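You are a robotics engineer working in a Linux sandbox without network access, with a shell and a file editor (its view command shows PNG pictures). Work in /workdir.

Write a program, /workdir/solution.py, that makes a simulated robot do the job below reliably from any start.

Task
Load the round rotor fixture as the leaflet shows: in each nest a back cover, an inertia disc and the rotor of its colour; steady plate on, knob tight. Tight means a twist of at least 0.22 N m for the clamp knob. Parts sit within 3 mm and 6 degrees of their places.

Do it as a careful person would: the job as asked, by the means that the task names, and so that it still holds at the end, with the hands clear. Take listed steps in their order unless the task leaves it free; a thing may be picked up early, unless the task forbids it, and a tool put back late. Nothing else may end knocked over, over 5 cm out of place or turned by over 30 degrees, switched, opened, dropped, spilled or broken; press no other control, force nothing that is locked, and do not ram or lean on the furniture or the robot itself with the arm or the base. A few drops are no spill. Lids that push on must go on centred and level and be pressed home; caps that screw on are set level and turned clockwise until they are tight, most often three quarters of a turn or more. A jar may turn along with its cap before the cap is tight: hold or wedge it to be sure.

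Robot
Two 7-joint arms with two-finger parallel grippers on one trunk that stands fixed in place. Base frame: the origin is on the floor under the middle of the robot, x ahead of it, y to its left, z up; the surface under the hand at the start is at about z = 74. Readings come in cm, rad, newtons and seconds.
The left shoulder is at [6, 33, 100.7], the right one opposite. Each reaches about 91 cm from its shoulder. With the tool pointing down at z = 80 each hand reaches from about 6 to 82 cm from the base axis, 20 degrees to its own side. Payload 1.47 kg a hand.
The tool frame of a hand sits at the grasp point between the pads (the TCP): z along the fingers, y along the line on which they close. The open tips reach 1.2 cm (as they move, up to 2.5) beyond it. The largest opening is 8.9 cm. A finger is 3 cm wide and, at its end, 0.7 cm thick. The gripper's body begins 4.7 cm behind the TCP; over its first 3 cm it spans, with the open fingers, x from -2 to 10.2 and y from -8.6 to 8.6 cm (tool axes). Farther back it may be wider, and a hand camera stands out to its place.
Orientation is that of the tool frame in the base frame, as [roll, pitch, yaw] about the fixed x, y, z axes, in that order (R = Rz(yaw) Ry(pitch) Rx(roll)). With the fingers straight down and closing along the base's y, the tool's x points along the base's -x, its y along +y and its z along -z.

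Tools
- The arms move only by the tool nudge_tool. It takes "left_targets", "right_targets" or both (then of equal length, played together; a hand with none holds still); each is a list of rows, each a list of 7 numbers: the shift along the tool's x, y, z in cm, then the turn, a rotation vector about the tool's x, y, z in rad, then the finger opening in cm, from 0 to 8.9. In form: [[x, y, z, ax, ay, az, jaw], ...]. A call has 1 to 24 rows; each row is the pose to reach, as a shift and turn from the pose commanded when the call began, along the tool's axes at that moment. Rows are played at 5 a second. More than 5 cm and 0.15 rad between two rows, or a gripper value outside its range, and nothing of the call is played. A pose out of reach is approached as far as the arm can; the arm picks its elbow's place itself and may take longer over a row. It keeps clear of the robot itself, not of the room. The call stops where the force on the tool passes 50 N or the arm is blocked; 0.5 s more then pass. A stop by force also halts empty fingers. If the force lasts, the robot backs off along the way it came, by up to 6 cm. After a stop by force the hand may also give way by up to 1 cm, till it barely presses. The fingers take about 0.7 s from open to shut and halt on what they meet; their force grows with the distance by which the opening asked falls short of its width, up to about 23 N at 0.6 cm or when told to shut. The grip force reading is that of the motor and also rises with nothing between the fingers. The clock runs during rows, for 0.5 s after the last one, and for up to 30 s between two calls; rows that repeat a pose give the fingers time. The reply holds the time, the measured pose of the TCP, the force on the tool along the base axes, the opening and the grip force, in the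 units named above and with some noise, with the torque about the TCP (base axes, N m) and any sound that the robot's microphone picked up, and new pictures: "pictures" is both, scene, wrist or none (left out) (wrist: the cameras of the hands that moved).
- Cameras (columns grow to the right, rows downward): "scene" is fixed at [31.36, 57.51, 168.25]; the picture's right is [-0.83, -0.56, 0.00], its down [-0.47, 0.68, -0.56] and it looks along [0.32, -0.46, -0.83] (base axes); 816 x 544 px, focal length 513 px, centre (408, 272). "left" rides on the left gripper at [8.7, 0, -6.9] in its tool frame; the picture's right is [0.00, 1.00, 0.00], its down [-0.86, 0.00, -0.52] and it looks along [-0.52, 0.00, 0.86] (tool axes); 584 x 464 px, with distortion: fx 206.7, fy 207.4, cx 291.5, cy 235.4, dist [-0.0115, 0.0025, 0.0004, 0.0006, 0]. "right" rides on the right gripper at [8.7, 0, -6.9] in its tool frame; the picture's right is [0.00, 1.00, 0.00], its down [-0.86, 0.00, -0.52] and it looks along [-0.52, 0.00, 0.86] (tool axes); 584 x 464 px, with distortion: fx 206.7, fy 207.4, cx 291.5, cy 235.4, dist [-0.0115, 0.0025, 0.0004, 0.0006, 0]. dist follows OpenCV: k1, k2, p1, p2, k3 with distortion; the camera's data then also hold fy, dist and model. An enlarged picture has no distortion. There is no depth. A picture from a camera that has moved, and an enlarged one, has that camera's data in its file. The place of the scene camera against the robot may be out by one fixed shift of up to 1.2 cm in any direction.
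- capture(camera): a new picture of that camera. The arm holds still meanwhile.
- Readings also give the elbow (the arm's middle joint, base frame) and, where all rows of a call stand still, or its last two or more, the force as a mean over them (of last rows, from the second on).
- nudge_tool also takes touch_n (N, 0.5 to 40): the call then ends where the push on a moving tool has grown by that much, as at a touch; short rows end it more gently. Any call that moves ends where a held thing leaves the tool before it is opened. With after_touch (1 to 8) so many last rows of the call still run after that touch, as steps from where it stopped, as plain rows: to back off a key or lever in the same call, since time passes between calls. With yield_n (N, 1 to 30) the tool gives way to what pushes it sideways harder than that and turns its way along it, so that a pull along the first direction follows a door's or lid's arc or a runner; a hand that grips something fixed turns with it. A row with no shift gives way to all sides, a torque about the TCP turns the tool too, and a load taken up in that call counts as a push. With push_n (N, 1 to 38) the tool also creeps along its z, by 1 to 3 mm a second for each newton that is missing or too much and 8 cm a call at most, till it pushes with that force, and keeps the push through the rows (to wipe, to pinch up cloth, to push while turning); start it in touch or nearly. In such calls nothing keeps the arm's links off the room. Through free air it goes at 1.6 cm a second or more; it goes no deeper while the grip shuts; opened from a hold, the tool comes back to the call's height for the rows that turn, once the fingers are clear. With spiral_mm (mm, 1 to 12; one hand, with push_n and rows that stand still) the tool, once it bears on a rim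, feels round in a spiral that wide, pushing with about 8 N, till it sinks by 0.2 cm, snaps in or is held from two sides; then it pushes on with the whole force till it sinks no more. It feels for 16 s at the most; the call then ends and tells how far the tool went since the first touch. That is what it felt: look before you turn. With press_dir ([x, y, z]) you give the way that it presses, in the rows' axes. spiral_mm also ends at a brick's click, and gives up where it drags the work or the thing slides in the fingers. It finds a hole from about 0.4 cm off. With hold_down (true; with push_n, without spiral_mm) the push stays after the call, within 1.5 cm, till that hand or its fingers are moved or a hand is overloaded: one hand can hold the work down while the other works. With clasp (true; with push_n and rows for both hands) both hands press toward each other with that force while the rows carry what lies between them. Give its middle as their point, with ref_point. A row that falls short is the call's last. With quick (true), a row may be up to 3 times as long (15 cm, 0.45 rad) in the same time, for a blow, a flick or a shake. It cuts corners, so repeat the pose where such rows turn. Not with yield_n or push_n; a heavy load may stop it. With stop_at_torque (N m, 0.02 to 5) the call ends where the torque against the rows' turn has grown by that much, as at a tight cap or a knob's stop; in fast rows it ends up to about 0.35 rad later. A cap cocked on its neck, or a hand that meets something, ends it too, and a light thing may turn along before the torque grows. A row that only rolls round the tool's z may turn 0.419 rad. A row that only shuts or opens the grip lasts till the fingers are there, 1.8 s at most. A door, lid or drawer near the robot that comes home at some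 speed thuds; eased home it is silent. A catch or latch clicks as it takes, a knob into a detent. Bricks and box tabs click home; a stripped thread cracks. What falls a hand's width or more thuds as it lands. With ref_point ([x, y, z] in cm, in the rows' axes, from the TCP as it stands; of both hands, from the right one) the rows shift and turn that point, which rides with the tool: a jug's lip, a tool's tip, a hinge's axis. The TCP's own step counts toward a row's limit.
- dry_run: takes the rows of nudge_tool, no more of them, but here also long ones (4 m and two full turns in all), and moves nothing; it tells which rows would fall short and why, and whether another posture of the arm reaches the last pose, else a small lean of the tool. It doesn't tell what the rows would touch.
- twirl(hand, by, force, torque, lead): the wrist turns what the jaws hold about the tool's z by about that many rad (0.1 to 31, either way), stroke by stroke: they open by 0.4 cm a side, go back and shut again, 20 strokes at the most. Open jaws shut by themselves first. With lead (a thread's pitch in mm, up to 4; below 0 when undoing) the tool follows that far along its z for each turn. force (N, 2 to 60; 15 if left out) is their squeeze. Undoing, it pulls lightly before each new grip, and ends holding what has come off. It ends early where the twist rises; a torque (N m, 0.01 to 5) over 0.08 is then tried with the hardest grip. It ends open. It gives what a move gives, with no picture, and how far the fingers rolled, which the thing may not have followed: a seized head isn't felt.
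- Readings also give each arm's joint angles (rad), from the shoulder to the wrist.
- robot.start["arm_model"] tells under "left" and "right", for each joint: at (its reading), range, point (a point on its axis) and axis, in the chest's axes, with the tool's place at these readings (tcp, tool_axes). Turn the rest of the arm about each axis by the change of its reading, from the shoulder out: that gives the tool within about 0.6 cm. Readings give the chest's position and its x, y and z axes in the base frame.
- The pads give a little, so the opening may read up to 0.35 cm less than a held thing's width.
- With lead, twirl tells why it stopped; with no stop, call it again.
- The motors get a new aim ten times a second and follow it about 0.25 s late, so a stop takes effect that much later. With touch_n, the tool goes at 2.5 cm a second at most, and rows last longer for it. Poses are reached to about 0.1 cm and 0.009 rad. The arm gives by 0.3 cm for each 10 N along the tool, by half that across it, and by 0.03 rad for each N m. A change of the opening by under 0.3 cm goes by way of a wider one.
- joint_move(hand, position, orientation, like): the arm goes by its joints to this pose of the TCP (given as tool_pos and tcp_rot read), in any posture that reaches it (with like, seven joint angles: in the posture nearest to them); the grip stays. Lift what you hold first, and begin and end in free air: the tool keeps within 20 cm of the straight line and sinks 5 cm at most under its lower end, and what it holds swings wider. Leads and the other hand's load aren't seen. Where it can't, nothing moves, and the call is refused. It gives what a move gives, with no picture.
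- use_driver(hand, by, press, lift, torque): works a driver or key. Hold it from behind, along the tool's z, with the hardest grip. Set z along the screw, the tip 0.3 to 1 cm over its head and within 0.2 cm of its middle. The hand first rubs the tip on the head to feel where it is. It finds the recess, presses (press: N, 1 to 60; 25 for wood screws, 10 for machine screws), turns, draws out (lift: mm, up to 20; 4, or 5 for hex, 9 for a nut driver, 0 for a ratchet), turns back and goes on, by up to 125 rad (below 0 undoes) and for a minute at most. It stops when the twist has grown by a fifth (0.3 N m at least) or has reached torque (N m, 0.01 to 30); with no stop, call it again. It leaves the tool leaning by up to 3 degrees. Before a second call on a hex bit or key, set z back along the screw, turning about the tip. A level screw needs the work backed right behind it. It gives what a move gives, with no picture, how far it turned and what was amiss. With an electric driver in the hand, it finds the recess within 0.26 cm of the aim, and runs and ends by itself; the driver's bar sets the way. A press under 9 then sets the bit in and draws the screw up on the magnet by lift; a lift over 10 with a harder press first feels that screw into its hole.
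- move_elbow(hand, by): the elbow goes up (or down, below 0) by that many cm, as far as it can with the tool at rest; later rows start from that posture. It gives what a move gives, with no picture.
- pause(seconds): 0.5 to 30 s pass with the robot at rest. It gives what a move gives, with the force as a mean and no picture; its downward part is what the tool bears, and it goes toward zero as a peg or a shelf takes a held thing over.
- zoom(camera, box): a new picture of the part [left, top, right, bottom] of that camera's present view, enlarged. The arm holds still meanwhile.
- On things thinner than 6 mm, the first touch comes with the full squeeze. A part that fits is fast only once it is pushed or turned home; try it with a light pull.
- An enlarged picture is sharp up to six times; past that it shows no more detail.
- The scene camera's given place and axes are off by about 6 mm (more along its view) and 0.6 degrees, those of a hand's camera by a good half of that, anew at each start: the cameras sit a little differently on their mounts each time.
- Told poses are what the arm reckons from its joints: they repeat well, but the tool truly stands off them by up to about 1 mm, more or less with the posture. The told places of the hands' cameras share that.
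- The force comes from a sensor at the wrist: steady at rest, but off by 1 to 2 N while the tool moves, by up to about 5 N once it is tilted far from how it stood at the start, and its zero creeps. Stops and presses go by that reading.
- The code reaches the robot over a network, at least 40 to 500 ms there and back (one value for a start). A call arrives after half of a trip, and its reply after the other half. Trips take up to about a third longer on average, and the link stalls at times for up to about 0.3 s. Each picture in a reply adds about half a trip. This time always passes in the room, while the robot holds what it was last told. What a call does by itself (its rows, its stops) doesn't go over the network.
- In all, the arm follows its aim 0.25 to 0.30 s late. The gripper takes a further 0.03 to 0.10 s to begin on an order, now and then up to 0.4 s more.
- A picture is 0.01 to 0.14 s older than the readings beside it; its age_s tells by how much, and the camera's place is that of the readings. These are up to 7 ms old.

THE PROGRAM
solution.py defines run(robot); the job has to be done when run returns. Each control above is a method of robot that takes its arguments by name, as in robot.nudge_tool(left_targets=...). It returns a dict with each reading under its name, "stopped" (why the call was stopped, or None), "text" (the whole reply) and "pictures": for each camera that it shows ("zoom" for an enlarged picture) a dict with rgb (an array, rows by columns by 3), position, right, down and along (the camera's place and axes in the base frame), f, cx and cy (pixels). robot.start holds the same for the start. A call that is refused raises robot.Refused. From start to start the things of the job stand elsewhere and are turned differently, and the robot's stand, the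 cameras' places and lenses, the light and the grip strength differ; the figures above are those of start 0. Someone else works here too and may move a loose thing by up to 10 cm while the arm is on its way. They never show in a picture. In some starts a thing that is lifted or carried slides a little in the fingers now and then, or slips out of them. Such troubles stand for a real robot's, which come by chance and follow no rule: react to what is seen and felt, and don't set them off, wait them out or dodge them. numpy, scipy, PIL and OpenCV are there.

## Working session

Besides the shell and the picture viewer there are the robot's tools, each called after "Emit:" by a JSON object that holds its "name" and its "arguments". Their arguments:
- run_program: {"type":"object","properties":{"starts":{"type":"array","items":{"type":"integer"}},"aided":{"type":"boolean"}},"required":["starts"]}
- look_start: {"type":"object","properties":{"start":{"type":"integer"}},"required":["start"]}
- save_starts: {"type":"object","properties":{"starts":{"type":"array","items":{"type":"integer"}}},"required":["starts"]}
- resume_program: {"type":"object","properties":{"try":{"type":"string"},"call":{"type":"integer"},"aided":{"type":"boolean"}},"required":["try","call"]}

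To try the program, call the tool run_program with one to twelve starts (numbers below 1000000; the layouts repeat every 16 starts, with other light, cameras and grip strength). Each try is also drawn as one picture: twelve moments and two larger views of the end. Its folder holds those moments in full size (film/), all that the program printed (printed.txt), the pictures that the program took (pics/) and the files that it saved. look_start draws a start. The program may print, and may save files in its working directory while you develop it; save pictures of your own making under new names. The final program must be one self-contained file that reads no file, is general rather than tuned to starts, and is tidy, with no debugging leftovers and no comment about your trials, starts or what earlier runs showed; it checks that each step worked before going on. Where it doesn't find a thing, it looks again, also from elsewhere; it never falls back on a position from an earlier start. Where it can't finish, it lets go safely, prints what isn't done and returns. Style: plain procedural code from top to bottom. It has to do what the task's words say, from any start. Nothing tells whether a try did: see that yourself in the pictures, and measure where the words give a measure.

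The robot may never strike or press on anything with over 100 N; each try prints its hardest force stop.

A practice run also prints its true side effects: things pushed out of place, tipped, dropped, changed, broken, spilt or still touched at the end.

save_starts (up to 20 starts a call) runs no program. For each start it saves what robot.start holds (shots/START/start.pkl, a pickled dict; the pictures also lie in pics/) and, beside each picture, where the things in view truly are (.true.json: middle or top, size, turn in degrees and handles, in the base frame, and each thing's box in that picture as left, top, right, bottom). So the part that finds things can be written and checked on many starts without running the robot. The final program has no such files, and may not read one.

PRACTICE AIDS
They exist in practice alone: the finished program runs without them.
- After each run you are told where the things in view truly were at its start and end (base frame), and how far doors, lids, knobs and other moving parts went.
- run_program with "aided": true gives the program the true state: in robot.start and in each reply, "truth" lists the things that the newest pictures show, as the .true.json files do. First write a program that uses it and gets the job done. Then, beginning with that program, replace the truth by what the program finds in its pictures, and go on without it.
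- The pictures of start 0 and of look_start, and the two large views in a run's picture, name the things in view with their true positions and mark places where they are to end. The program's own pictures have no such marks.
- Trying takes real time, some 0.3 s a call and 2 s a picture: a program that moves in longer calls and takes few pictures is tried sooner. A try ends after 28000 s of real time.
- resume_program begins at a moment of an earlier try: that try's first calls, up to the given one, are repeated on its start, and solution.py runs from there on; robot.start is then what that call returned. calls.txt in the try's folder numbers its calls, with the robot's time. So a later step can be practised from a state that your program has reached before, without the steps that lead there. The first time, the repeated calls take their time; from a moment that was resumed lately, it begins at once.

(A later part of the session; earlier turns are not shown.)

```bash
cd /workdir; cat src/g_task.py
```

```text
# Planning a grip

REGRIP = 20


def home_frame(fixture, kind, nest):
    if kind in ('plate', 'knob'):
        return fixture @ rigid(z=POST_SHOULDER + (HEIGHT['plate'] if kind == 'knob' else 0))
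    height = {'cover': 0, 'disc': 1.3}.get(kind, 0.4)
    return fixture @ rigid(yaw=nest * 2 * PI / 3) @ rigid(NEST_RADIUS, 0, height)


def alike(kind, frame):
    """The frames in which a part looks as it does in this one."""
    period = SYMMETRY.get(kind, (PI / 12,))[0]
    return [frame @ rigid(yaw=k * period) for k in range(round(2 * PI / period))]


def top_grips(kind):
    """Grips from a part's top, straight or leaning, deep or shallow: (drawback, its frame in the tool's)."""
    grips = []
    for tilt, shallow in product((0, 0.18, 0.36), (0, 0.35)):
        inset = min(INSET[kind] + 2 * np.sin(tilt), 0.9)
        tips = rigid(*upright(0, 0, GRIP_HEIGHT[kind] + shallow, TURN[kind], tilt))
        grips.append((8 * tilt + 12 * shallow, inverse(tips @ rigid(inset, 0, -tip_depth(WIDTH[kind])))))
    return grips


def side_grips(kind):
    """Grips from the side or from below, for a part that has fallen over, as deep as the table allows."""
    grips = []
    low = GRIP_HEIGHT[kind] if kind in COLOURS else 0.2
    tilts = (0.6, 0.78, 0.96, PI / 2, PI - 0.96, PI - 0.78, PI - 0.6, PI) if RADIUS[kind] else ()
    for tilt, way, shallow in product(tilts, (1, -1), (0.3, 0.8)):
        tool = rigid(*upright(0, 0, 0, 0, way * tilt))
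        tips = apply(tool, [[x, 0, tip_depth(WIDTH[kind])] for x in (-1.6, 1.6)])
        x = way * (RADIUS[kind] - shallow - (way * tips[:, 0]).max())
        z = low - tips[:, 2].min() if tilt <= PI / 2 else HEIGHT[kind] - low - tips[:, 2].max()
        grips.append((3 * shallow + abs(tilt - 0.9), inverse(rigid(yaw=TURN[kind]) @ rigid(x, 0, z) @ tool)))
    return grips


def best_pose(hand, kind, frames, grip, heights, rise):
    """Of the hand's poses that hold a part in one of some frames, the easiest: (cost, pose, frame)."""
    body = np.concatenate(gripper_solids(WIDTH[kind] + 1.2))
    best = (np.inf, None, None)
    for frame in frames:
        pose = hand_pose(hand, frame @ inverse(grip))
        spare = min(spare_reach(hand, pose), spare_reach(hand, raised(pose, rise)))
        if spare > 0:
            tight, roomy = (clearance(h, arm_points(hand, pose, body)) for h in heights)
            cost = 0.3 * (pose[5] - bearing(hand, pose)) ** 2 + 4 * abs(pose[3] - PI)
            cost += 2 * (roomy < 0) + max(0, 3 - spare) / 2
            cost += 5 * sum(np.linalg.norm((pose - bad) * [1, 1, 1, 5, 5, 5]) < 2 for bad in room['bad poses'])
            if tight > -0.15 and cost < best[0]:
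                best = (cost, pose, frame)
    return best


def margins(without=None):
    heights = height_map(without)
    return widened(heights, 0.25), widened(heights, 1.25)


def approach(kind):
    """How far above its place a part is lined up."""
    return {'cover': 1.8, 'disc': 1.8, 'plate': STUD_TOP - POST_SHOULDER + 1.3, 'knob': 3.2}.get(kind, 6.8)


def ways_to_lay(kind, grip):
    """How a part can be laid on the table from a grip, as near to upright as that allows:
    the number of further regrips that it will need, and its frames."""
    body = np.concatenate(gripper_solids(WIDTH[kind] + 1.2))
    for regrips, rest in enumerate(rests(kind)):
        frames = [frame for frame in (rest, rest @ rigid(yaw=PI))
                  if -(frame @ inverse(grip))[2, 2] > np.cos(STEEPEST)
                  and apply(frame @ inverse(grip), body)[:, 2].min() > -0.1]
        if frames:
            return regrips, frames
    return np.inf, []


def ways_to_take(thing, nest, heights):
    """Each way to take a part up: (cost, hand, its pose, grip, whether the part can go straight home)."""
    kind = thing['kind']
    ways = []
    for grips in (top_grips, side_grips):
        for hand, (drawback, grip) in product(hands, grips(kind)):
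            cost, pose, _ = best_pose(hand, kind, alike(kind, thing['frame']), grip, heights, 6)
            if pose is None:
                continue
            homes = alike(kind, home_frame(hands[hand]['fixture'], kind, nest))
            onward = best_pose(hand, kind, homes, grip, heights, approach(kind) + 0.5)[0]
            direct = onward < np.inf and (kind in COLOURS or -grip[2, 2] > (0.999 if kind == 'knob' else 0.9))
            cost += drawback - 0.05 * pose[1] * SIDE[hand]
            cost += onward if direct else REGRIP * (1 + ways_to_lay(kind, grip)[0])
            if cost < np.inf:
                ways.append((cost, hand, pose, grip, direct))
        if ways:
            break
    return ways


def resting_place(hand, nest):
    """A free spot for the held part, if possible one from which it gets on well toward a given nest.

    A rotor that is held from its top can only go back to where it stood.
    """
    load = hands[hand]['load']
    kind = load['kind']
    regrips, layings = ways_to_lay(kind, load['frame'])
    heights = margins()
    taken = widened(np.where(room['top'], height_map(), 200).astype(np.float32), 3)
    outline = np.concatenate(solids_of(kind))
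    spots = sorted(product(range(34, 70, 4), range(-48, 49, 4)),
                   key=lambda spot: apart(spot, hands[hand]['aim']) + apart(spot, room['fixture'][:, 3]) / 2)
    free = []
    for spot in spots:
        frames = [rigid(*spot, room['table'], yaw=k * PI / 6) @ laying for k in range(12) for laying in layings]
        frames = [frame for frame in frames if clearance(taken, apply(frame, outline)) > -0.3]
        cost, _, frame = best_pose(hand, kind, frames, load['frame'], heights, approach(kind) + 1.5)
        if cost < 1.5:
            free.append(frame)
            if nest is None or any(way[0] < REGRIP * (regrips + 0.5)
                                   for way in ways_to_take({'kind': kind, 'frame': frame}, nest, heights)):
                return frame
    return free[0] if free else load['origin']


# Handling a part

def nearest_alike(kind, frame, model):
    """A part's frame, turned about its axis to be like another as far as its shape allows."""
    period = SYMMETRY.get(kind, (1e-6,))[0]
    turn = heading(inverse(frame) @ model)
    return frame @ rigid(yaw=turn - wrap(turn, period))


def holds(hand):
    load = hands[hand]['load']
    return abs(hands[hand]['gap'] - WIDTH[load['kind']]) < 0.45


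def finger_depth(kind, frame, pose):
    """How far the fingertips are below a part's highest point."""
    tips = apply(rigid(*pose), [[x, 0, tip_depth(WIDTH[kind])] for x in (-1, 1)])
    return points_at(kind, frame)[:, 2].max() - tips[:, 2].min()


def let_go(robot, hand):
    """Open the fingers a little and draw the hand up, clear of the part."""
    state = hands[hand]
    load, state['load'] = state['load'], None
    set_jaws(robot, hand, WIDTH[load['kind']] + 1.2)
    lift(robot, hand, finger_depth(load['kind'], rigid(*state['aim']) @ load['frame'], state['aim']) + 2.5)


def pick(robot, hand, thing, pose, grip):
    """Take a part up. False if it is not where it was seen or does not come along."""
    kind = thing['kind']
    state = hands[hand]
    above = finger_depth(kind, thing['frame'], pose) + 2.5
    set_jaws(robot, hand, WIDTH[kind] + 1.6)
    if not travel(robot, hand, raised(pose, headroom(hand, pose, above + 1))):
        room['bad poses'].append(pose)
        return False
    match = examine(robot, hand, kind, thing['frame'], thing)
    forget(thing)
    if not match:
        return False
    frame = nearest_alike(kind, match['frame'], rigid(*pose) @ grip)
    planned, pose = pose, hand_pose(hand, frame @ inverse(grip))
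    if np.linalg.norm((pose - planned) * [1, 1, 1, 5, 5, 1]) > 0.8:
        remember(kind, frame, match['quality'])
        return False
    if move(robot, hand, [raised(pose, above - 1.5)]) and move(robot, hand, [pose], 0.5, touch_n=6):
        tool = rigid(*measured(hand))
        held = inverse(tool) @ frame
        held[1, 3] = 0
        state['load'] = {'kind': kind, 'frame': held, 'origin': tool @ held}
        set_jaws(robot, hand, 0)
        say('gripped', kind, hand, 'gap', state['gap'], 'err', (measured(hand) - pose)[:3], readings[hand + '_ft_force'])  #DBG
        if holds(hand):
            if lift(robot, hand, 4.5 if kind in COLOURS else 3, 1) and holds(hand):
                return True
            let_go(robot, hand)
            return False
        let_go(robot, hand)
    else:
        lift(robot, hand, above)
    room['bad poses'].append(pose)
    return False


def check_load(view, hand):
    """See how the part sits in the fingers now, where it may have slid or swung. False if it is not seen."""
    load = hands[hand]['load']
    kind = load['kind']
    pads = rigid(z=tip_depth(WIDTH[kind]) - 0.5)
    slides = np.arange(0, grip_depth(load), 0.35)
    best, score = None, 0
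    for swing in (0, 0.1, -0.1, 0.22, -0.22, 0.4, -0.4):
        for slide in slides:
            frame = pads @ rigid(pitch=swing) @ inverse(pads) @ load['frame'] @ rigid(z=-slide)
            match = fit(view, kind, view['tool'] @ frame, HELD, 0.3)
            if match['quality'] - 0.3 * abs(swing) > score:
                best, score = match, match['quality'] - 0.3 * abs(swing)
        if score > 0.7:
            break
    show(view, 'held ' + kind, [best], view['tool'] @ load['frame'])  #DBG
    if score < 0.5:
        return False
    load['frame'] = inverse(view['tool']) @ nearest_alike(kind, best['frame'], view['tool'] @ load['frame'])
    return True


def load_points(hand):
    state = hands[hand]
    return points_at(state['load']['kind'], rigid(*state['aim']) @ state['load']['frame'])


def set_down(robot, hand, nest=None):
    """Put the held part down on a free spot, or straight down if no way leads there, and let it go."""
    state = hands[hand]
    load = state['load']
    kind = load['kind']
    pose = hand_pose(hand, resting_place(hand, nest) @ inverse(load['frame']))
    if not travel(robot, hand, raised(pose, approach(kind) + 1.5)):
        pose = np.r_[state['aim'][:2], pose[2], state['aim'][3:]]
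    if holds(hand) and lower(robot, hand, pose, 1.2):
        remember(kind, rigid(*measured(hand)) @ load['frame'])
    say('set down', kind, pose, holds(hand))  #DBG
    let_go(robot, hand)


def seen_home(view, hand, kind, nest):
    """Where the held part is to go, judged by what it goes on as the same view shows it."""
    state = hands[hand]
    fixture = state['fixture']
    carried = solids_at(kind, view['tool'] @ state['load']['frame'])
    home = home_frame(fixture, kind, nest)
    base = next((t for t in things if t['home'] and t['kind'] == ('cover' if kind == 'disc' else 'disc')
                 and apart(t['frame'][:, 3], home[:, 3]) < 1), None)
    if base:
        match = fit(unobstructed(view, points_at(base['kind'], base['frame']), base, carried),
                    base['kind'], base['frame'], FLAT, 0.25)
        show(view, 'base ' + kind, [match], base['frame'])  #DBG
        home[:2, 3] = (match if match['quality'] > 0.25 else base)['frame'][:2, 3]
        return home
    match = fit(unobstructed(view, apply(fixture, drum(10, 0, 0.4)), None, carried), 'fixture', fixture,
                (0.05, 0.05, 0.02, 1e-3, 1e-3, 0.003), 0.2)
    show(view, 'base ' + kind, [match], fixture)  #DBG
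    return home_frame(match['frame'], kind, nest) if match['quality'] > 0.2 else home


def line_up(robot, hand, nest):
    """Bring the held part over its place. Gives the hand's pose with the part home, or None."""
    state = hands[hand]
    load = state['load']
    kind = load['kind']
    heights = margins()
    home = home_frame(state['fixture'], kind, nest)
    _, pose, home = best_pose(hand, kind, alike(kind, home), load['frame'], heights, approach(kind))
    if pose is None or not travel(robot, hand, raised(pose, approach(kind))):
        return None
    for _ in range(3):
        around = drum(4.2, 0, 0) + home[:3, 3]
        view = look(robot, hand, np.r_[load_points(hand), around], 0.6)
        if not (holds(hand) and check_load(view, hand)):
            return None
        goal = seen_home(view, hand, kind, nest)
        goal = min(alike(kind, goal), key=lambda f: abs(heading(inverse(f) @ home)))
        before = pose
        _, pose, _ = best_pose(hand, kind, [goal], load['frame'], heights, approach(kind) - 0.5)
        say('line up', kind, None if pose is None else pose - before)  #DBG
        if pose is None or not move(robot, hand, [raised(pose, approach(kind))], 1):
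            return None
        if np.linalg.norm((pose - before)[:3]) < 0.4 and np.linalg.norm((pose - before)[3:]) < 0.04:
            return pose
    return None


def press(robot, hand, force, spiral=None):
    state = hands[hand]
    options = {'spiral_mm': spiral} if spiral else {}
    down = (rigid(*state['aim'])[:3, :3].T @ -UP).tolist()
    note(robot.nudge_tool(**{hand + '_targets': [[0, 0, 0, 0, 0, 0, state['jaw']]] * 3},
                          push_n=force, press_dir=down, **options))
    state['aim'] = measured(hand)
    say('press', (readings['stopped'] or 'no stop')[:70], readings[hand + '_ft_force'])  #DBG


def lower(robot, hand, pose, short):
    """Lower the held part to a pose, feeling for the hole if it stops more than `short` above it."""
    kind = hands[hand]['load']['kind']
    for attempt in range(3):
        if attempt:
            press(robot, hand, 8, 3)
            pose = np.r_[hands[hand]['aim'][:2], pose[2:]]
        else:
            move(robot, hand, [raised(pose, approach(kind) - 0.8)], 0.5, touch_n=6)
        if holds(hand) and measured(hand)[2] > pose[2] + (short if attempt else 0):
            move(robot, hand, [raised(pose, -1)], 0.15, touch_n=6)
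        say('lower', kind, attempt, (measured(hand) - pose)[:3], readings[hand + '_ft_force'], hands[hand]['gap'])  #DBG
        if not holds(hand):
            return False
        if measured(hand)[2] < pose[2] + short:
            return True
    return False


def screw_on(robot, hand):
    """Turn the knob, which stands on the stud, till it is tight."""
    state = hands[hand]
    axis = state['aim'][:2].copy()
    for _ in range(10):
        stopped = note(robot.twirl(hand=hand, by=10, force=15, torque=0.32, lead=1.25))
        state['aim'], state['jaw'] = measured(hand), state['gap']
        say('twirl', stopped, readings['text'].split('chest axes')[1].split('\n')[1:], state['aim'])  #DBG
        if stopped:
            return 'torque' in stopped
        move(robot, hand, [upright(*axis, state['aim'][2], state['aim'][5])], 0.3)
    return False


def inspect(robot, hand, kind, home):
    """Look at a part that was let go in its place. True if it sits as it should; it is then listed."""
    points = points_at(kind, home)
    view = unobstructed(look(robot, hand, points, 1), points)
    guesses = [home] + guesses_near(view, kind, home, 0.4)
    match = max((fit(view, kind, guess, FLAT, 0.3) for guess in guesses), key=lambda m: m['quality'])
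    show(view, 'placed ' + kind, [match], home)  #DBG
    seated = match['quality'] > 0.42 and apart(match['frame'][:, 3], home[:, 3]) < 0.22
    if seated:
        remember(kind, match['frame'], home=True)
    return seated


def put_home(robot, hand, nest):
    """Fit the held part into its place. True once it is seen to sit there."""
    state = hands[hand]
    kind = state['load']['kind']
    for _ in range(3):
        pose = line_up(robot, hand, nest)
        if pose is None:
            break
        home = rigid(*pose) @ state['load']['frame']
        if lower(robot, hand, pose, 1.1 if kind == 'knob' else 0.22):
            tight = kind != 'knob' or screw_on(robot, hand)
            let_go(robot, hand)
            return inspect(robot, hand, kind, home) and tight
        lift(robot, hand, pose[2] + approach(kind) - state['aim'][2], 1)
    if holds(hand):
        set_down(robot, hand)
    else:
        let_go(robot, hand)
    return False


def urgency(thing):
    """Parts that lie on the fixture or on others go first, doubtful sightings last."""
    middle = middle_of(thing['kind'], thing['frame'])
    return 100 * (apart(middle, room['fixture'][:, 3]) < 12) + 3 * middle[2] + 10 * min(thing['quality'], 0.75)


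def load_part(robot, kind, nest):
    hand = 'left' if kind in ('cover', 'disc') else 'right'
    for _ in range(14):
        if missing(kind):
            search(robot, kind, hand)
        if not loose_things(kind):
            raise RuntimeError('a part was not found')
        ways = [(cost - urgency(thing), *way, thing) for thing in loose_things(kind)
                for cost, *way in ways_to_take(thing, nest, margins(thing))]
        if not ways:
            raise RuntimeError('no hand can take a part up')
        _, hand, pose, grip, direct, thing = min(ways, key=lambda way: way[0])
        checkpoint()  #DBG
        say('=== plan', kind, nest, hand, pose, 'direct', direct, 'cost %.1f' % (_ + urgency(thing)), 'theta %.2f' % np.arccos(-grip[2, 2]))  #DBG
        if pick(robot, hand, thing, pose, grip):
            if not direct:
                set_down(robot, hand, nest)
            elif put_home(robot, hand, nest):
                return
    raise RuntimeError('a part would not go in')


# The job

def get_ready(robot):
    note(robot.start)
    room.update({'table': 74.0, 'backdrop': 0, 'bad poses': []})
    for hand, state in hands.items():
        lens = robot.start['pictures'][hand]
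        camera = rigid(*lens['position'])
        camera[:3, :3] = Rotation.from_matrix(np.c_[lens['right'], lens['down'], lens['along']]).as_matrix()
        state.update(aim=measured(hand), jaw=8.9, load=None, lens=lens, mount=inverse(rigid(*measured(hand))) @ camera)
    for hand in hands:
        move(robot, hand, [lookout(hand, 0)])
    find_fixture(robot)
    for hand, state in hands.items():
        if 'overview' not in state:
            state['overview'] = overview(robot, hand, work_area(hand))
    map_table([state['overview'] for state in hands.values()])
    for hand in ('right', 'left'):
        calibrate(robot, hand)
    room['fixture'] = hands['left']['fixture']
    room['table'] = np.mean([state['fixture'][2, 3] for state in hands.values()]) - PLATTER_HEIGHT
    map_table([state['overview'] for state in hands.values()])
    for hand, state in hands.items():
        take_stock(state['overview'], work_area(hand))


def stand_clear(robot):
    for hand in sorted(hands, key=lambda h: hands[h]['aim'][2]):
        if hands[hand]['load']:
            set_down(robot, hand)
        park(robot, hand)


def run(robot):
    steps = [(kind, nest, f'{kind} in the {colour} nest')
             for kind in ('cover', 'disc') for nest, colour in enumerate(COLOURS)]
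    steps += [(colour, nest, f'{colour} rotor') for nest, colour in enumerate(COLOURS)]
    steps += [('plate', 0, 'steady plate'), ('knob', 0, 'clamp knob')]
    try:
        get_ready(robot)
        while steps:
            load_part(robot, *steps[0][:2])
            steps.pop(0)
    except (RuntimeError, robot.Refused) as trouble:
        print(f'Stopped: {trouble}. Not done: ' + ', '.join(step[2] for step in steps) + '.')
    try:
        stand_clear(robot)
    except (RuntimeError, robot.Refused) as trouble:
        print(f'The hands are not clear: {trouble}.')
    if not steps:
        print('The fixture is loaded and the knob is tight.')
```

```bash
cd /workdir; cat src/z_debug.py; cat dev/build.sh dev/lv.py dev/t_reg.py dev/resume.py dev/ed.py dev/events.py; ls runs | tail -40
```

```text
import pickle, time, traceback
np.set_printoptions(precision=3, suppress=True, linewidth=200)
VIEWS = []
TRUTH = [None]
TRACE = open('trace.txt', 'w')
def say(*a):
    print('%.0f' % readings.get('time', 0), *a, file=TRACE, flush=True)
def log_view(hand, pictures, tool):
    import copy
    pictures = [dict(p, rgb=cv2.imencode('.jpg', p['rgb'], [cv2.IMWRITE_JPEG_QUALITY, 97, cv2.IMWRITE_JPEG_SAMPLING_FACTOR, cv2.IMWRITE_JPEG_SAMPLING_FACTOR_444])[1]) for p in pictures]
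    entry = dict(hand=hand, pics=pictures, tool=tool, mount=hands[hand]['mount'], gap=hands[hand]['gap'], load=copy.deepcopy(hands[hand]['load']),
                 things=copy.deepcopy(things), time=readings['time'], fixture=room.get('fixture'), table=room['table'], shows=[], n=len(VIEWS), truth=TRUTH[0])
    VIEWS.append(entry)
    return entry
def show(view, tag, matches, guess):
    for m in matches:
        view['log']['shows'].append((tag, m and m['kind'], m and m['frame'], guess, m and m['quality']))
        if m is None:
            say('  #%d' % view['log']['n'], tag, 'NOT FOUND'); continue
        f = nearest_alike(m['kind'], m['frame'], guess); d = inverse(guess) @ f
        err = ''
        if view['log']['truth'] and m['kind'] in HEIGHT:
            mid = apply(f, HEIGHT[m['kind']] / 2 * UP)
            word = {'cover': 'cover', 'disc': 'disc', 'knob': 'knob', 'plate': 'plate'}.get(m['kind'], m['kind'])
            c = [np.array(t['centre']) for t in view['log']['truth'] if word in t['name'] and 'centre' in t]
            if c: err = 'ERR %s' % (mid - min(c, key=lambda p: np.linalg.norm(p - mid))).round(2)
        say('  #%d' % view['log']['n'], tag, 'q %.2f' % m['quality'], 'at', f[:3, 3].round(2), 'off', d[:3, 3].round(2), Rotation.from_matrix(d[:3, :3]).as_rotvec(), err)
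plain_run = run
CALLS = [0]
STATES = {}
def checkpoint():
    import copy
    STATES[CALLS[0]] = copy.deepcopy(dict(hands={h: {k: v for k, v in s.items() if k not in ('overview', 'lens')} for h, s in hands.items()}, things=things))
    say('checkpoint', CALLS[0])
class Spy:
    def __init__(self, robot): self.r = robot
    def __getattr__(self, name):
        f = getattr(self.r, name)
        if name in ('start', 'Refused'): return f
        def g(**k):
            CALLS[0] += 1
            reply = f(**k)
            if name == 'zoom': TRUTH[0] = reply.get('truth')
            return reply
        return g
def run(robot):
    try:
        plain_run(Spy(robot))
    except Exception:
        traceback.print_exc(); traceback.print_exc(file=TRACE)
    pickle.dump(dict(views=VIEWS, room=room, things=things, states=STATES, lens={h: s.get('lens') for h, s in hands.items()}), open('log.pkl', 'wb'))
    TRACE.close()
    T = open('trace.txt').read().split('\n')
    print(len(VIEWS), 'views;', sum('=== plan' in l for l in T), 'plans;', sum('press' in l for l in T), 'presses;', sum('STOP' in l for l in T), 'stops;', sum('NOT FOUND' in l for l in T), 'not found')
#!/bin/bash
cd /workdir
if [ "$1" = final ]; then cat src/[a-y]_*.py | grep -v '#DBG' > solution.py; else cat src/[a-z]_*.py > solution.py; fi
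python3 -c "import ast;ast.parse(open('solution.py').read())" && wc -l solution.py
"""load all sources; helpers for logs"""
import pickle, glob, time, sys
for _f in sorted(glob.glob('/workdir/src/[a-y]_*.py')): exec(open(_f).read())
np.set_printoptions(precision=3,suppress=True,linewidth=170)
def say(*a): print(*a)
def show(*a): pass
def checkpoint(): pass
readings['chest position']=np.array([0,0,100.7])
def load(run):
    f=glob.glob(f'/workdir/runs/{run}*/log.pkl')
    assert len(f)==1,f
    return pickle.load(open(f[0],'rb'))
def view_of(L,n,mount=None):
    v=L['views'][n]
    pics=[dict(p,rgb=cv2.imdecode(p['rgb'],1)) for p in v['pics']]
    view=make_view(pics,v['tool'],v['mount'] if mount is None else mount)
    things[:]=v['things']; room.update(L['room'])
    view['v']=v
    return hiding(view,[apply(v['tool'],s) for s in gripper_solids(v['gap'])[:-1]])
def picture(view,dim=True):
    im=(255*(view['image']/255).clip(0,1)**.7).astype(np.uint8).copy()
    if dim:
        c,_=cv2.findContours(view['hidden'],cv2.RETR_LIST,cv2.CHAIN_APPROX_NONE); cv2.drawContours(im,c,-1,(255,0,255),1)
    return im
def draw(view,kind,frame,im,col=(0,255,0)):
    for u in project(view,expected_edges(view,kind,frame)[0]):
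        if abs(u).max()<1e4: cv2.circle(im,tuple(np.round(u).astype(int).tolist()),1,col,-1)
    return im
def sheet(ims,cols,size=None,out='/tmp/a.png'):
    size=size or ims[0].shape[1::-1]
    ims=[cv2.resize(i,size,interpolation=cv2.INTER_AREA) for i in ims]; ims+=[ims[0]*0]*(-len(ims)%cols)
    cv2.imwrite(out,np.vstack([np.hstack(ims[i:i+cols]) for i in range(0,len(ims),cols)])[...,::-1])
if __name__=='__main__':
    L=load(sys.argv[1]); ims=[]
    for n in map(int,sys.argv[2:]):
        view=view_of(L,n); im=picture(view)
        for tag,kind,frame,guess,q in view['v']['shows']:
            if frame is None: draw(view,tag.split()[1],guess,im,(255,0,0))
            else: draw(view,kind,frame,im)
        cv2.putText(im,'#%d '%n+' '.join('%s %.2f'%(s[0],s[4] or 0) for s in view['v']['shows']),(4,16),0,.5,(255,255,0),1)
        ims.append(im)
    sheet(ims,min(len(ims),3 if len(ims)>4 else 2),None if len(ims)==1 else (584,462) if len(ims)<=4 else (500,396))
__name__='x'
exec(open('/workdir/dev/lv.py').read())
import collections,os
def say(*a): pass
mode=sys.argv[1]; runs=sorted(os.path.basename(os.path.dirname(f)) for r in sys.argv[2:] for f in glob.glob(f'/workdir/runs/{r}*/log.pkl'))
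def truth_of(v,kind):
    return [np.array(t['centre']) for t in v['truth'] or [] if kind in t['name'] and 'centre' in t]
R=collections.defaultdict(list)
for run in runs:
    L=pickle.load(open(f'/workdir/runs/{run}/log.pkl','rb'))
    if mode=='close':
      for v in L['views']:
        for tag,kind,fr,guess,q in v['shows']:
            if fr is None or kind=='fixture' or tag.split()[0] not in('pick','placed','held'): continue
            view=view_of(L,v['n']); th=[t for t in things if t['kind']==kind and apart(t['frame'][:,3],guess[:,3])<1]
            if 'pick' in tag: m=recognise(unobstructed(view,points_at(kind,guess),th[0] if th else None),kind,guess,1.2)
            elif 'held' in tag:
                hands['left']['load']=dict(v['load']); m=None
                got=[]
                def show(view,tag,ms,g): got.extend(ms)
                check_load(view,'left'); m=got[0]
            else:
                view=unobstructed(view,points_at(kind,guess)); m=max((fit(view,kind,g,FLAT,.3) for g in [guess]+guesses_near(view,kind,guess,.4)),key=lambda m:m['quality'])
            c=truth_of(v,kind)
            if m is None: print('NONE',run,v['n'],tag); continue
            if m['frame'][2,2]<.995: print('TILT',run,v['n'],tag,m['frame'][2,2],m['quality'])
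            mid=middle_of(kind,m['frame']); old=middle_of(kind,fr)
            if kind=='plate' or not c: c=[old]
            c=min(c,key=lambda p:np.linalg.norm(p-mid))
            R[tag].append((m['quality'],apart(mid,c),abs(mid-c)[2],apart(old,c)))
    else:
      things[:]=[]; seen=[]
      for n in (0,1):
        v=L['views'][n]; S=L['states'][min(L['states'])]
        view=view_of(L,n,S['hands'][v['hand']]['mount']); things[:]=seen
        t0=time.time(); take_stock(view,work_area(v['hand'])); seen=list(things)
      out=[]
      for t in seen:
        c=truth_of(L['views'][0],t['kind'])+truth_of(L['views'][1],t['kind'])
        e=min([apart(middle_of(t['kind'],t['frame']),p) for p in c],default=-1)
        R[t['kind']].append((t['quality'],e,0,0))
      print(run,dict(collections.Counter(t['kind'] for t in seen)) if len(seen)!=12 else 'all 12','%.1fs'%(time.time()-t0))
for k,r in sorted(R.items()):
    r=np.array(r); print('%-14s n=%d q min %.2f med %.2f  xy med %.2f max %.2f  z max %.2f | old xy med %.2f max %.2f'%(k,len(r),r[:,0].min(),np.median(r[:,0]),np.median(r[:,1]),r[:,1].max(),r[:,2].max(),np.median(r[:,3]),r[:,3].max()))

def restore(robot, run, call):
    import copy
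    L = pickle.load(open('/workdir/runs/%s/log.pkl' % run, 'rb'))
    note(robot.start)
    room.update(L['room'])
    S = L['states'][call]
    for h in hands:
        hands[h].update(S['hands'][h]); hands[h]['lens'] = L['lens'][h]
    things[:] = S['things']
    CALLS[0] = call
def sub(p,a,b):
    p='/workdir/src/'+p; s=open(p).read(); assert s.count(a)==1,(p,a,s.count(a))
    open(p,'w').write(s.replace(a,b))
def span(p,a,b,new):
    p='/workdir/src/'+p; s=open(p).read(); i=s.index(a); j=s.index(b,i) if b else len(s)
    open(p,'w').write(s[:i]+new+s[j:])
import sys,glob,re
for f in sorted(sum([glob.glob(f'/workdir/runs/{r}*/trace.txt') for r in sys.argv[1:]],[]),key=lambda f:(f.split('/')[3][:3],int(f.split('start')[1].split('/')[0]))):
    T=open(f).read().split('\n'); print('==',f.split('/')[3],'carries',sum('gripped' in l for l in T),'end',T[-2].split()[0])
    last=None
    for l in T:
        if 'gripped' in l: last=l.split()
        t=l.split()[0] if l else ''
        m=re.search(r'held (\w+) q ([\d.]+) at \[(.*?)\] off \[(.*?)\] \[(.*?)\]',l)
        if m:
            off=list(map(float,m[4].split())); rot=list(map(float,m[5].split()))
            if (max(map(abs,off))>.22 or max(map(abs,rot[:2]))>.03 or float(m[2])<.6): print('   slide',l[:170])
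        elif 'STOP' in l: print('   ',last and last[2],last and int(t)-int(last[0]),'s after grip:',l.replace('; the commanded pose is now the measured one','')[:230])
        elif any(k in l for k in ('NOT FOUND','NO ROUTE','astray','Error','press','NOTE')): print('   ',l[:170])
010_start0
010_start1
011_start0
011_start1
012_start18
012_start22
012_start23
012_start24
012_start26
012_start27
012_start29
012_start30
013_start0
014_start0
015_start1
015_start2
015_start3
016_start10
016_start11
016_start4
016_start5
016_start6
016_start7
016_start8
016_start9
017_start4
017_start6
017_start7
018_start4
019_start12
019_start13
019_start14
019_start15
019_start16
019_start17
019_start19
019_start20
019_start21
019_start25
020_start4
```

```bash
sleep 200; cat /tmp/o1
```

```text
(no output)
```

```bash
sleep 100; cat /tmp/o1; ps aux | grep t_reg | head -3
```

```text
agent     7106  0.0  0.0   4320  2652 ?        S    17:22   0:00 grep t_reg
```

```bash
cd /workdir; dev/build.sh; sleep 45; cat /tmp/o1
```

```text
1425 solution.py
```

Emit:
{"name": "run_program", "arguments": {"starts": [16,11], "aided": true}}

```text
start 16: the program ran to its end; ended at 749 s after 303 calls; force stops 0; side effects: none; picture: runs/021_start16/film.png
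truly, at the start (base frame, cm): small back cover middle [66.7, 22.5, 74.9], turned -89.0 degrees; small inertia disc middle [73.4, -2.6, 74.7], turned -49.0 degrees; red banded short rotor middle [64.9, -34.3, 80.8], turned -92.0 degrees; small back cover middle [55.7, 33.1, 74.9], turned -116.0 degrees; small inertia disc middle [59.3, 18.4, 74.7], turned -73.0 degrees; yellow banded short rotor middle [65.3, -22.3, 80.8], turned -92.0 degrees; small back cover middle [60.7, 43.3, 74.9], turned -56.0 degrees; small inertia disc middle [33.9, 33.3, 74.7], turned 99.0 degrees; blue banded short rotor middle [65.1, -28.3, 80.8], turned -92.0 degrees; steady plate middle [50.9, -20.8, 75.1], turned 14.0 degrees; clamp knob middle [77.3, -27.2, 75.2], turned -112.0 degrees
truly, at the end (base frame, cm): small back cover middle [55.2, -5.2, 77.5], turned 150.0 degrees; small inertia disc middle [55.2, -5.1, 78.6], turned -38.0 degrees; red banded short rotor middle [55.3, 6.2, 83.2], turned 28.0 degrees; small back cover middle [55.3, 6.2, 77.5], turned 30.0 degrees; small inertia disc middle [65.2, 0.5, 78.6], turned -30.0 degrees; yellow banded short rotor middle [65.2, 0.5, 83.2], turned -103.0 degrees; small back cover middle [65.2, 0.5, 77.5], turned -90.0 degrees; small inertia disc middle [55.3, 6.2, 78.6], turned -114.0 degrees; blue banded short rotor middle [55.2, -5.2, 83.2], turned -63.0 degrees; steady plate middle [57.7, 2.0, 87.9], turned 30.0 degrees; clamp knob middle [58.5, 0.5, 90.2], turned -156.0 degrees
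The fixture is loaded and the knob is tight.
48 views; 14 plans; 0 presses; 1 stops; 1 not found

start 11: the program ran to its end; ended at 666 s after 297 calls; force stops 0; side effects: none; picture: runs/021_start11/film.png
truly, at the start (base frame, cm): small back cover middle [72.6, 22.5, 74.9], turned 7.0 degrees; small inertia disc middle [60.1, 21.1, 74.7], turned 178.0 degrees; red banded short rotor middle [61.1, -30.9, 80.8], turned -100.0 degrees; small back cover middle [50.5, 23.1, 74.9], turned -122.0 degrees; small inertia disc middle [64.9, 29.0, 74.7], turned -88.0 degrees; yellow banded short rotor middle [63.2, -19.1, 80.8], turned -100.0 degrees; small back cover middle [56.4, 38.2, 74.9], turned -78.0 degrees; small inertia disc middle [65.3, 40.2, 74.7], turned -44.0 degrees; blue banded short rotor middle [62.1, -25.0, 80.8], turned -100.0 degrees; steady plate middle [64.4, -45.1, 75.1], turned -158.0 degrees; clamp knob middle [50.5, -18.3, 75.2], turned 7.0 degrees
truly, at the end (base frame, cm): small back cover middle [55.3, 6.3, 77.5], turned 120.0 degrees; small inertia disc middle [55.3, -5.3, 78.6], turned 99.0 degrees; red banded short rotor middle [55.3, 6.2, 83.2], turned -66.0 degrees; small back cover middle [55.2, -5.3, 77.5], turned 60.0 degrees; small inertia disc middle [55.3, 6.2, 78.6], turned 12.0 degrees; yellow banded short rotor middle [65.2, 0.5, 83.2], turned -96.0 degrees; small back cover middle [65.2, 0.5, 77.5], turned -90.0 degrees; small inertia disc middle [65.2, 0.5, 78.6], turned -81.0 degrees; blue banded short rotor middle [55.2, -5.3, 83.2], turned -82.0 degrees; steady plate middle [60.2, 0.6, 87.9], turned -90.0 degrees; clamp knob middle [58.5, 0.5, 90.2], turned -15.0 degrees
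The fixture is loaded and the knob is tight.
47 views; 13 plans; 0 presses; 2 stops; 0 not found
```

```bash
cd /workdir; cat /tmp/o1; python3 dev/events.py 021; cat runs/021_start16/trace.txt | cut -c1-190 | head -120
```

```text
016_start10 all 12 14.4s
016_start11 all 12 14.6s
016_start4 all 12 12.4s
016_start5 all 12 13.9s
016_start6 all 12 14.1s
016_start7 all 12 14.3s
016_start8 all 12 11.3s
016_start9 all 12 14.0s
019_start12 all 12 12.5s
019_start13 all 12 13.8s
019_start14 all 12 16.2s
019_start15 all 12 14.5s
019_start16 all 12 14.5s
019_start17 all 12 14.9s
019_start19 all 12 14.5s
019_start20 all 12 15.6s
019_start21 all 12 11.9s
019_start25 all 12 13.8s
blue           n=18 q min 0.73 med 0.80  xy med 0.07 max 0.17  z max 0.00 | old xy med 0.00 max 0.00
cover          n=54 q min 0.67 med 0.96  xy med 0.06 max 0.23  z max 0.00 | old xy med 0.00 max 0.00
disc           n=54 q min 0.70 med 0.90  xy med 0.08 max 0.27  z max 0.00 | old xy med 0.00 max 0.00
holder         n=18 q min 0.65 med 0.83  xy med -1.00 max -1.00  z max 0.00 | old xy med 0.00 max 0.00
knob           n=18 q min 0.92 med 0.98  xy med 0.08 max 0.16  z max 0.00 | old xy med 0.00 max 0.00
plate          n=18 q min 0.71 med 0.91  xy med 1.68 max 1.88  z max 0.00 | old xy med 0.00 max 0.00
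red            n=18 q min 0.68 med 0.78  xy med 0.07 max 0.16  z max 0.00 | old xy med 0.00 max 0.00
yellow         n=18 q min 0.76 med 0.84  xy med 0.07 max 0.17  z max 0.00 | old xy med 0.00 max 0.00
== 021_start11 carries 13 end 665
    cover 7 s after grip: 176 STOP left stopped in row 24 (left hand): the held thing left the tool [55.022 -5.598 82.726  3.142 -0.004 -2.093] [-2.152  1.158  1.434 -0.004  0.001  0.081] [0.3, -0.6, 0.0]
    cover 4 s after grip: 204 STOP left stopped in row 7 (left hand): the held thing left the tool [55.039 -5.577 81.258  3.141 -0.003 -2.092] [-10.469   5.887   2.972  -0.002   0.003   1.737] [0.4, 0.3, -0.3]
== 021_start16 carries 13 end 747
    122   #10 pick cover NOT FOUND
    disc 5 s after grip: 283 STOP left stopped in row 14 (left hand): the held thing left the tool [55.17   6.269 82.847  3.142 -0.361 -0.52 ] [-5.61   6.611 -0.017 -0.006  0.001 -0.388] [-1.1, -1.5, 0.7]
32 go right [59.738 -9.04  97.602  3.142  0.3   -1.433] via [ 49. -32. 118.] [ 54. -21. 118.] [ 60.  -9. 118.]
40 go right [52.985  1.101 97.602  3.142 -0.3   -0.133] via [60. -9. 98.] [56. -4. 98.] [53.  1. 98.]
45 go right [57.321 -5.016 97.602  3.142 -0.3    1.367] via [53.  1. 98.] [55. -2. 98.] [57. -5. 98.]
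51 go right [56.575  1.102 97.602  3.142  0.     2.767] via [57. -5. 98.] [57. -2. 98.] [57.  1. 98.]
56 calibrated right 5 [ 8.086 -0.282 -6.644] [58.508  0.458 76.598] -0.001666305772520163 0.3232152144526372
56 go right [ 34.    -44.    106.      3.142   0.      0.   ] via [ 57.   1. 106.] [ 45. -21. 106.] [ 34. -44. 106.]
65 go left [59.645  9.793 97.602  3.142  0.3    1.443] via [ 49.  32. 118.] [ 54.  21. 118.] [ 60.  10. 118.]
70 go left [52.992 -0.414 97.602  3.142 -0.3    0.143] via [60. 10. 98.] [56.  5. 98.] [53. -0. 98.]
75 go left [57.268  5.745 97.602  3.142 -0.3   -1.357] via [53. -0. 98.] [55.  3. 98.] [57.  6. 98.]
81 go left [56.582 -0.381 97.602  3.142  0.    -2.757] via [57.  6. 98.] [57.  3. 98.] [57. -0. 98.]
86 calibrated left 5 [ 8.948 -0.005 -6.845] [58.532  0.534 76.611] 0.002220806640968688 0.2143347399291743
86   seen disc [33.845 33.209 74.004] 5 q 0.99
86   seen cover [60.653 43.302 74.003] 124 q 0.98
86   seen cover [55.639 33.086 74.004] 65 q 0.98
86   seen cover [66.652 22.556 74.006] 1 q 0.90
86   seen disc [59.238 18.464 74.004] -13 q 0.81
86   seen disc [73.437 -2.551 74.004] 11 q 0.78
86   seen knob [ 77.235 -27.259  74.004] 23 q 0.96
86   seen disc [73.395 -2.727 74.004] -11 q 0.85
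86   seen plate [ 51.262 -22.474  74.006] 104 q 0.85
86   seen yellow [ 65.25  -22.299  74.604] -3 q 0.77
86   seen red [ 64.934 -34.3    74.605] 1 q 0.77
86   seen blue [ 65.094 -28.31   74.604] 1 q 0.77
86   seen holder [ 65.085 -28.181  74.005] 88 q 0.73
86 checkpoint 44
86 === plan cover 0 left [61.024 43.556 76.823  3.142  0.     0.602] direct True cost -0.1 theta 0.00
112 go left [61.024 43.556 81.503  3.142  0.     0.602] via [57. -0. 98.] [59. 22. 98.] [61. 44. 98.]
122   #10 pick cover NOT FOUND
124 go left [57.57  39.283 98.611  3.142 -0.3    0.889] via [61. 44. 99.] [59. 41. 99.] [58. 39. 99.]
128   seen cover [55.725 33.082 74.006] 65 q 0.99
128   seen cover [55.926 44.849 74.001] 34 q 0.98
128 checkpoint 56
128 === plan cover 0 left [56.3   45.098 76.821  3.142 -0.     0.586] direct True cost -0.1 theta 0.00
135 go left [56.3   45.098 81.501  3.142 -0.     0.586] via [58. 39. 99.] [57. 42. 99.] [56. 45. 99.]
139   #12 pick cover q 0.97 at [55.93 44.88 73.97] off [ 0.02  0.03 -0.03] [-0.    -0.    -0.001] ERR [ 0.03  0.08 -0.03]
144 gripped cover left gap 5.68 err [-0.03  -0.003 -0.041] [-0.1, -0.4, -0.3]
146 go left [65.6    0.547 81.169  3.142 -0.001 -0.   ] via [56. 45. 84.] [76. 24. 84.] [66.  1. 84.]
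154   #13 held cover q 0.86 at [65.23  0.53 78.35] off [ 0.04 -0.   -0.  ] [-0.002  0.001  0.   ] ERR [ 0.03  0.03 -0.05]
154   #13 base cover q 0.29 at [58.56  0.53 76.61] off [ 0.03 -0.   -0.  ] [0. 0. 0.] 
154 line up cover [-0.012 -0.006  0.005  0.002 -0.001 -0.   ]
160 lower cover 0 [ 0.012 -0.011 -0.024] [-0.5, -0.3, 0.1] 5.68
164   #14 placed cover q 0.82 at [65.19  0.53 76.57] off [ 0.04 -0.02 -0.04] [-0. -0. -0.] ERR [-0.01  0.03 -0.03]
164 checkpoint 75
164 === plan cover 1 left [56.132 32.889 76.826  3.142  0.    -0.444] direct True cost 2.4 theta 0.00
166 go left [56.132 32.889 81.506  3.142  0.    -0.444] via [66.  1. 85.] [61. 17. 85.] [56. 33. 85.]
171   #15 pick cover q 0.96 at [55.71 33.12 73.97] off [ 0.03  0.04 -0.03] [-0.    -0.    -0.001] ERR [ 0.01  0.02 -0.03]
177 gripped cover left gap 5.72 err [-0.022 -0.02  -0.003] [0.1, 0.0, -0.2]
178 go left [55.005  6.626 81.218  3.143  0.     2.091] via [56. 33. 80.] [52. 18. 80.] [52. 18. 84.] [55.  7. 84.]
186   #16 held cover q 0.88 at [55.26  6.23 78.45] off [ 0.02 -0.   -0.  ] [ 0.001 -0.001 -0.002] ERR [ 0.06  0.03 -0.05]
186   #16 base cover q 0.25 at [58.52  0.54 76.6 ] off [-0.02  0.01 -0.01] [0. 0. 0.] 
186 line up cover [-0.013 -0.008 -0.006 -0.001  0.001  0.002]
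192 lower cover 0 [ 0.068  0.002 -0.012] [-0.2, -0.8, 0.2] 5.72
196   #17 placed cover q 0.83 at [55.27  6.26 76.57] off [-0.02 -0.06 -0.03] [ 0.    -0.     0.003] ERR [-0.03 -0.04 -0.03]
196 checkpoint 94
196 === plan cover 2 left [67.102 22.561 76.826  3.142 -0.     0.01 ] direct True cost 1.5 theta 0.00
198 go left [67.102 22.561 81.506  3.142 -0.     0.01 ] via [55.  7. 83.] [61. 15. 83.] [67. 23. 83.]
204   #18 pick cover q 0.96 at [66.71 22.5  74.  ] off [ 0.05 -0.06 -0.01] [ 0.    -0.     0.001] ERR [ 0.  0. -0.]
209 gripped cover left gap 5.68 err [-0.015  0.004 -0.036] [-0.3, -0.3, -0.1]
211 go left [55.021 -5.574 81.205  3.142 -0.002 -2.095] via [67. 23. 80.] [34. 12. 80.] [34. 12. 84.] [55. -6. 84.]
220   #19 held cover q 0.87 at [55.22 -5.21 78.34] off [ 0.02  0.   -0.03] [ 0.001 -0.002 -0.   ] ERR [ 0.03 -0.01 -0.06]
220   #19 base cover q 0.21 at [58.45  0.53 76.6 ] off [-0.08 -0.01 -0.01] [-0.     0.     0.001] 
220 line up cover [-0.065  0.008  0.017 -0.001  0.001  0.001]
226 lower cover 0 [ 0.013 -0.023 -0.012] [0.1, -0.1, -0.4] 5.68
230   #20 placed cover q 0.87 at [55.19 -5.22 76.58] off [ 0.01  0.03 -0.02] [ 0.    -0.    -0.004] ERR [-0.01 -0.02 -0.02]
230 checkpoint 113
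230 === plan disc 0 left [59.677 18.366 76.978  3.142  0.    -0.219] direct True cost -0.6 theta 0.00
233 go left [59.677 18.366 81.328  3.142  0.    -0.219] via [55. -6. 88.] [58.  0. 88.] [60. 18. 88.]
240   #21 pick disc q 1.00 at [59.3  18.46 74.  ] off [ 0.06  0.01 -0.  ] [0. 0. 0.] ERR [0.   0.06 0.  ]
246 gripped disc left gap 4.2 err [-0.032  0.01   0.013] [0.0, -0.2, -0.2]
247 go left [65.496  0.748 82.668  3.145 -0.     0.528] via [60. 18. 84.] [63. 10. 84.] [65.  1. 84.]
252   #22 held disc q 0.90 at [65.12  0.56 79.68] off [-0.04 -0.   -0.04] [0.001 0.005 0.   ] ERR [ 0.03  0.06 -0.02]
252   #22 base disc q 0.49 at [65.15  0.53 76.57] off [-0.05  0.    0.  ] [-0.    -0.     0.002] ERR [-0.05  0.03 -0.03]
252 line up disc [ 0.039  0.001  0.047 -0.001 -0.005 -0.   ]
258 lower disc 0 [ 0.025 -0.049 -0.005] [-0.1, -0.3, 0.0] 4.2
262   #23 placed disc q 0.91 at [65.19  0.49 77.92] off [ 0.02 -0.06  0.01] [ 0.  0. -0.] ERR [-0.01 -0.01  0.02]
262 checkpoint 131
262 === plan disc 1 left [33.85  33.22  77.14   3.142 -0.36  -2.009] direct True cost 2.5 theta 0.36
264 go left [33.85  33.22  81.526  3.142 -0.36  -2.009] via [66.  1. 84.] [52. 24. 84.] [34. 33. 84.]
272   #24 pick disc q 0.97 at [33.88 33.26 74.  ] off [ 0.04  0.05 -0.  ] [ 0. -0.  0.] ERR [-0.02 -0.04  0.  ]
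278 gripped disc left gap 4.2 err [ 0.032  0.025 -0.   ] [0.1, -0.5, 0.0]
279 go left [55.17   6.269 82.847  3.142 -0.361 -0.52 ] via [34. 33. 83.] [45. 20. 83.] [55.  6. 83.]
283 STOP left stopped in row 14 (left hand): the held thing left the tool; the commanded pose is now the measured one [55.17   6.269 82.847  3.142 -0.361 -0.52 ] [-5.61   6.611 -0.017 -0.006
287 go left [44.265 11.566 98.611  3.142 -0.3    0.27 ] via [50. 13. 99.] [47. 12. 99.] [44. 12. 99.]
292   seen disc [43.133 21.584 74.005] -1 q 0.98
292 checkpoint 150
292 === plan disc 1 left [43.567 21.463 76.979  3.142 -0.    -0.271] direct True cost 0.2 theta 0.00
300 go left [43.567 21.463 81.329  3.142 -0.    -0.271] via [44. 12. 99.] [44. 17. 99.] [44. 21. 99.]
305   #26 pick disc q 1.00 at [43.15 21.57 74.  ] off [ 0.02 -0.01 -0.  ] [ 0.  0. -0.] ERR [ 0.05 -0.03  0.  ]
310 gripped disc left gap 4.16 err [0.015 0.027 0.042] [-0.1, -0.4, -0.4]
311 go left [55.214  6.702 82.717  3.14   0.002  1.572] via [44. 21. 83.] [49. 14. 83.] [55.  7. 83.]
317   #27 held disc q 0.96 at [55.19  6.21 79.7 ] off [-0.02  0.   -0.03] [0.001 0.007 0.   ] ERR [-0.01  0.02 -0.  ]
317   #27 base disc q 0.51 at [55.27  6.26 76.56] off [-0.01 -0.   -0.01] [-0.     0.    -0.003] ERR [-0.03 -0.04 -0.04]
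317 line up disc [ 0.053  0.016  0.033 -0.001 -0.007 -0.   ]
323 lower disc 0 [ 0.032 -0.058 -0.01 ] [0.0, -0.3, -0.1] 4.16
327   #28 placed disc q 0.91 at [55.3   6.21 77.91] off [-0.05 -0.03 -0.  ] [-0.  0.  0.] ERR [0.   0.01 0.01]
327 checkpoint 168
327 === plan disc 2 right [73.735 -2.607 77.084  3.142 -0.18   0.337] direct True cost 4.0 theta 0.18
329 go left [ 34.     44.    106.      3.142   0.      0.   ] via [ 55.   7. 106.] [ 45.  25. 106.] [ 34.  44. 106.]
334 go right [73.735 -2.607 81.469  3.142 -0.18   0.337] via [ 34. -44. 106.] [ 54. -23. 106.] [74. -3. 93.]
341   #29 pick disc q 1.00 at [73.4  -2.74 74.  ] off [ 0.01 -0.01 -0.  ] [-0.  0.  0.] ERR [-0.   -0.14  0.  ]
346 gripped disc right gap 4.16 err [-0.011  0.03   0.057] [-0.1, 0.1, 0.4]
348 go right [55.507 -5.079 82.805  3.143 -0.18   0.525] via [74. -3. 83.] [ 64. -12.  83.] [56. -5. 83.]
353   #30 held disc q 0.81 at [55.15 -5.26 79.59] off [-0.07 -0.02 -0.12] [0.002 0.003 0.   ] ERR [-0.05 -0.16 -0.01]
353   #30 base disc q 0.31 at [55.1  -5.33 76.58] off [ 0.14 -0.03 -0.  ] [-0.     0.    -0.014] ERR [-0.1  -0.13 -0.02]
353 line up disc [-0.066 -0.019  0.121 -0.002 -0.003  0.   ]
359 lower disc 0 [ 0.059  0.048 -0.016] [0.1, -0.4, 0.4] 4.16
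363   #31 placed disc q 0.90 at [55.19 -5.26 77.9 ] off [ 0.11  0.02 -0.  ] [ 0. -0. -0.] ERR [-0.01 -0.16 -0.  ]
363 checkpoint 187
363 === plan yellow 0 right [ 65.251 -22.3    84.452   3.142  -0.      0.731] direct True cost -0.1 theta 0.00
365 go right [ 65.251 -22.3    93.152   3.142  -0.      0.731] via [56. -5. 93.] [ 60. -14.  93.] [ 65. -22.  93.]
370   #32 pick yellow q 0.97 at [ 65.22 -22.37  74.61] off [-0.03 -0.07  0.  ] [0.001 0.    0.   ] ERR [-0.08 -0.07  0.06]
376 gripped yellow right gap 1.2 err [-0.011 -0.036  0.004] [-0.6, 0.5, 0.7]
378 go right [65.078  0.42  93.609  3.143 -0.001  0.522] via [ 65. -22.  95.] [ 65. -11.  95.] [65.  0. 95.]
383   #33 held yellow q 0.96 at [65.1   0.47 83.68] off [-0.01  0.   -0.05] [ 0.005 -0.003 -0.   ] ERR [ 0.01 -0.15 -0.07]
383   #33 base yellow q 0.83 at [65.18  0.44 77.92] off [-0.04 -0.04  0.  ] [-0. -0.  0.] ERR [-0.02 -0.06  0.02]
383 line up yellow [ 0.089  0.049  0.047 -0.005  0.003  0.   ]
397 lower yellow 0 [-0.007 -0.029 -0.006] [-0.5, 0.7, -1.6] 1.2
401   #34 placed yellow q 0.97 at [65.19  0.38 77.  ] off [-0.02 -0.06  0.  ] [ 0. -0. -0.] ERR [-0.01 -0.12  0.05]
401 checkpoint 206
401 === plan red 1 right [ 64.934 -34.299  84.452   3.142  -0.     -0.772] direct True cost -1.4 theta 0.00
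```

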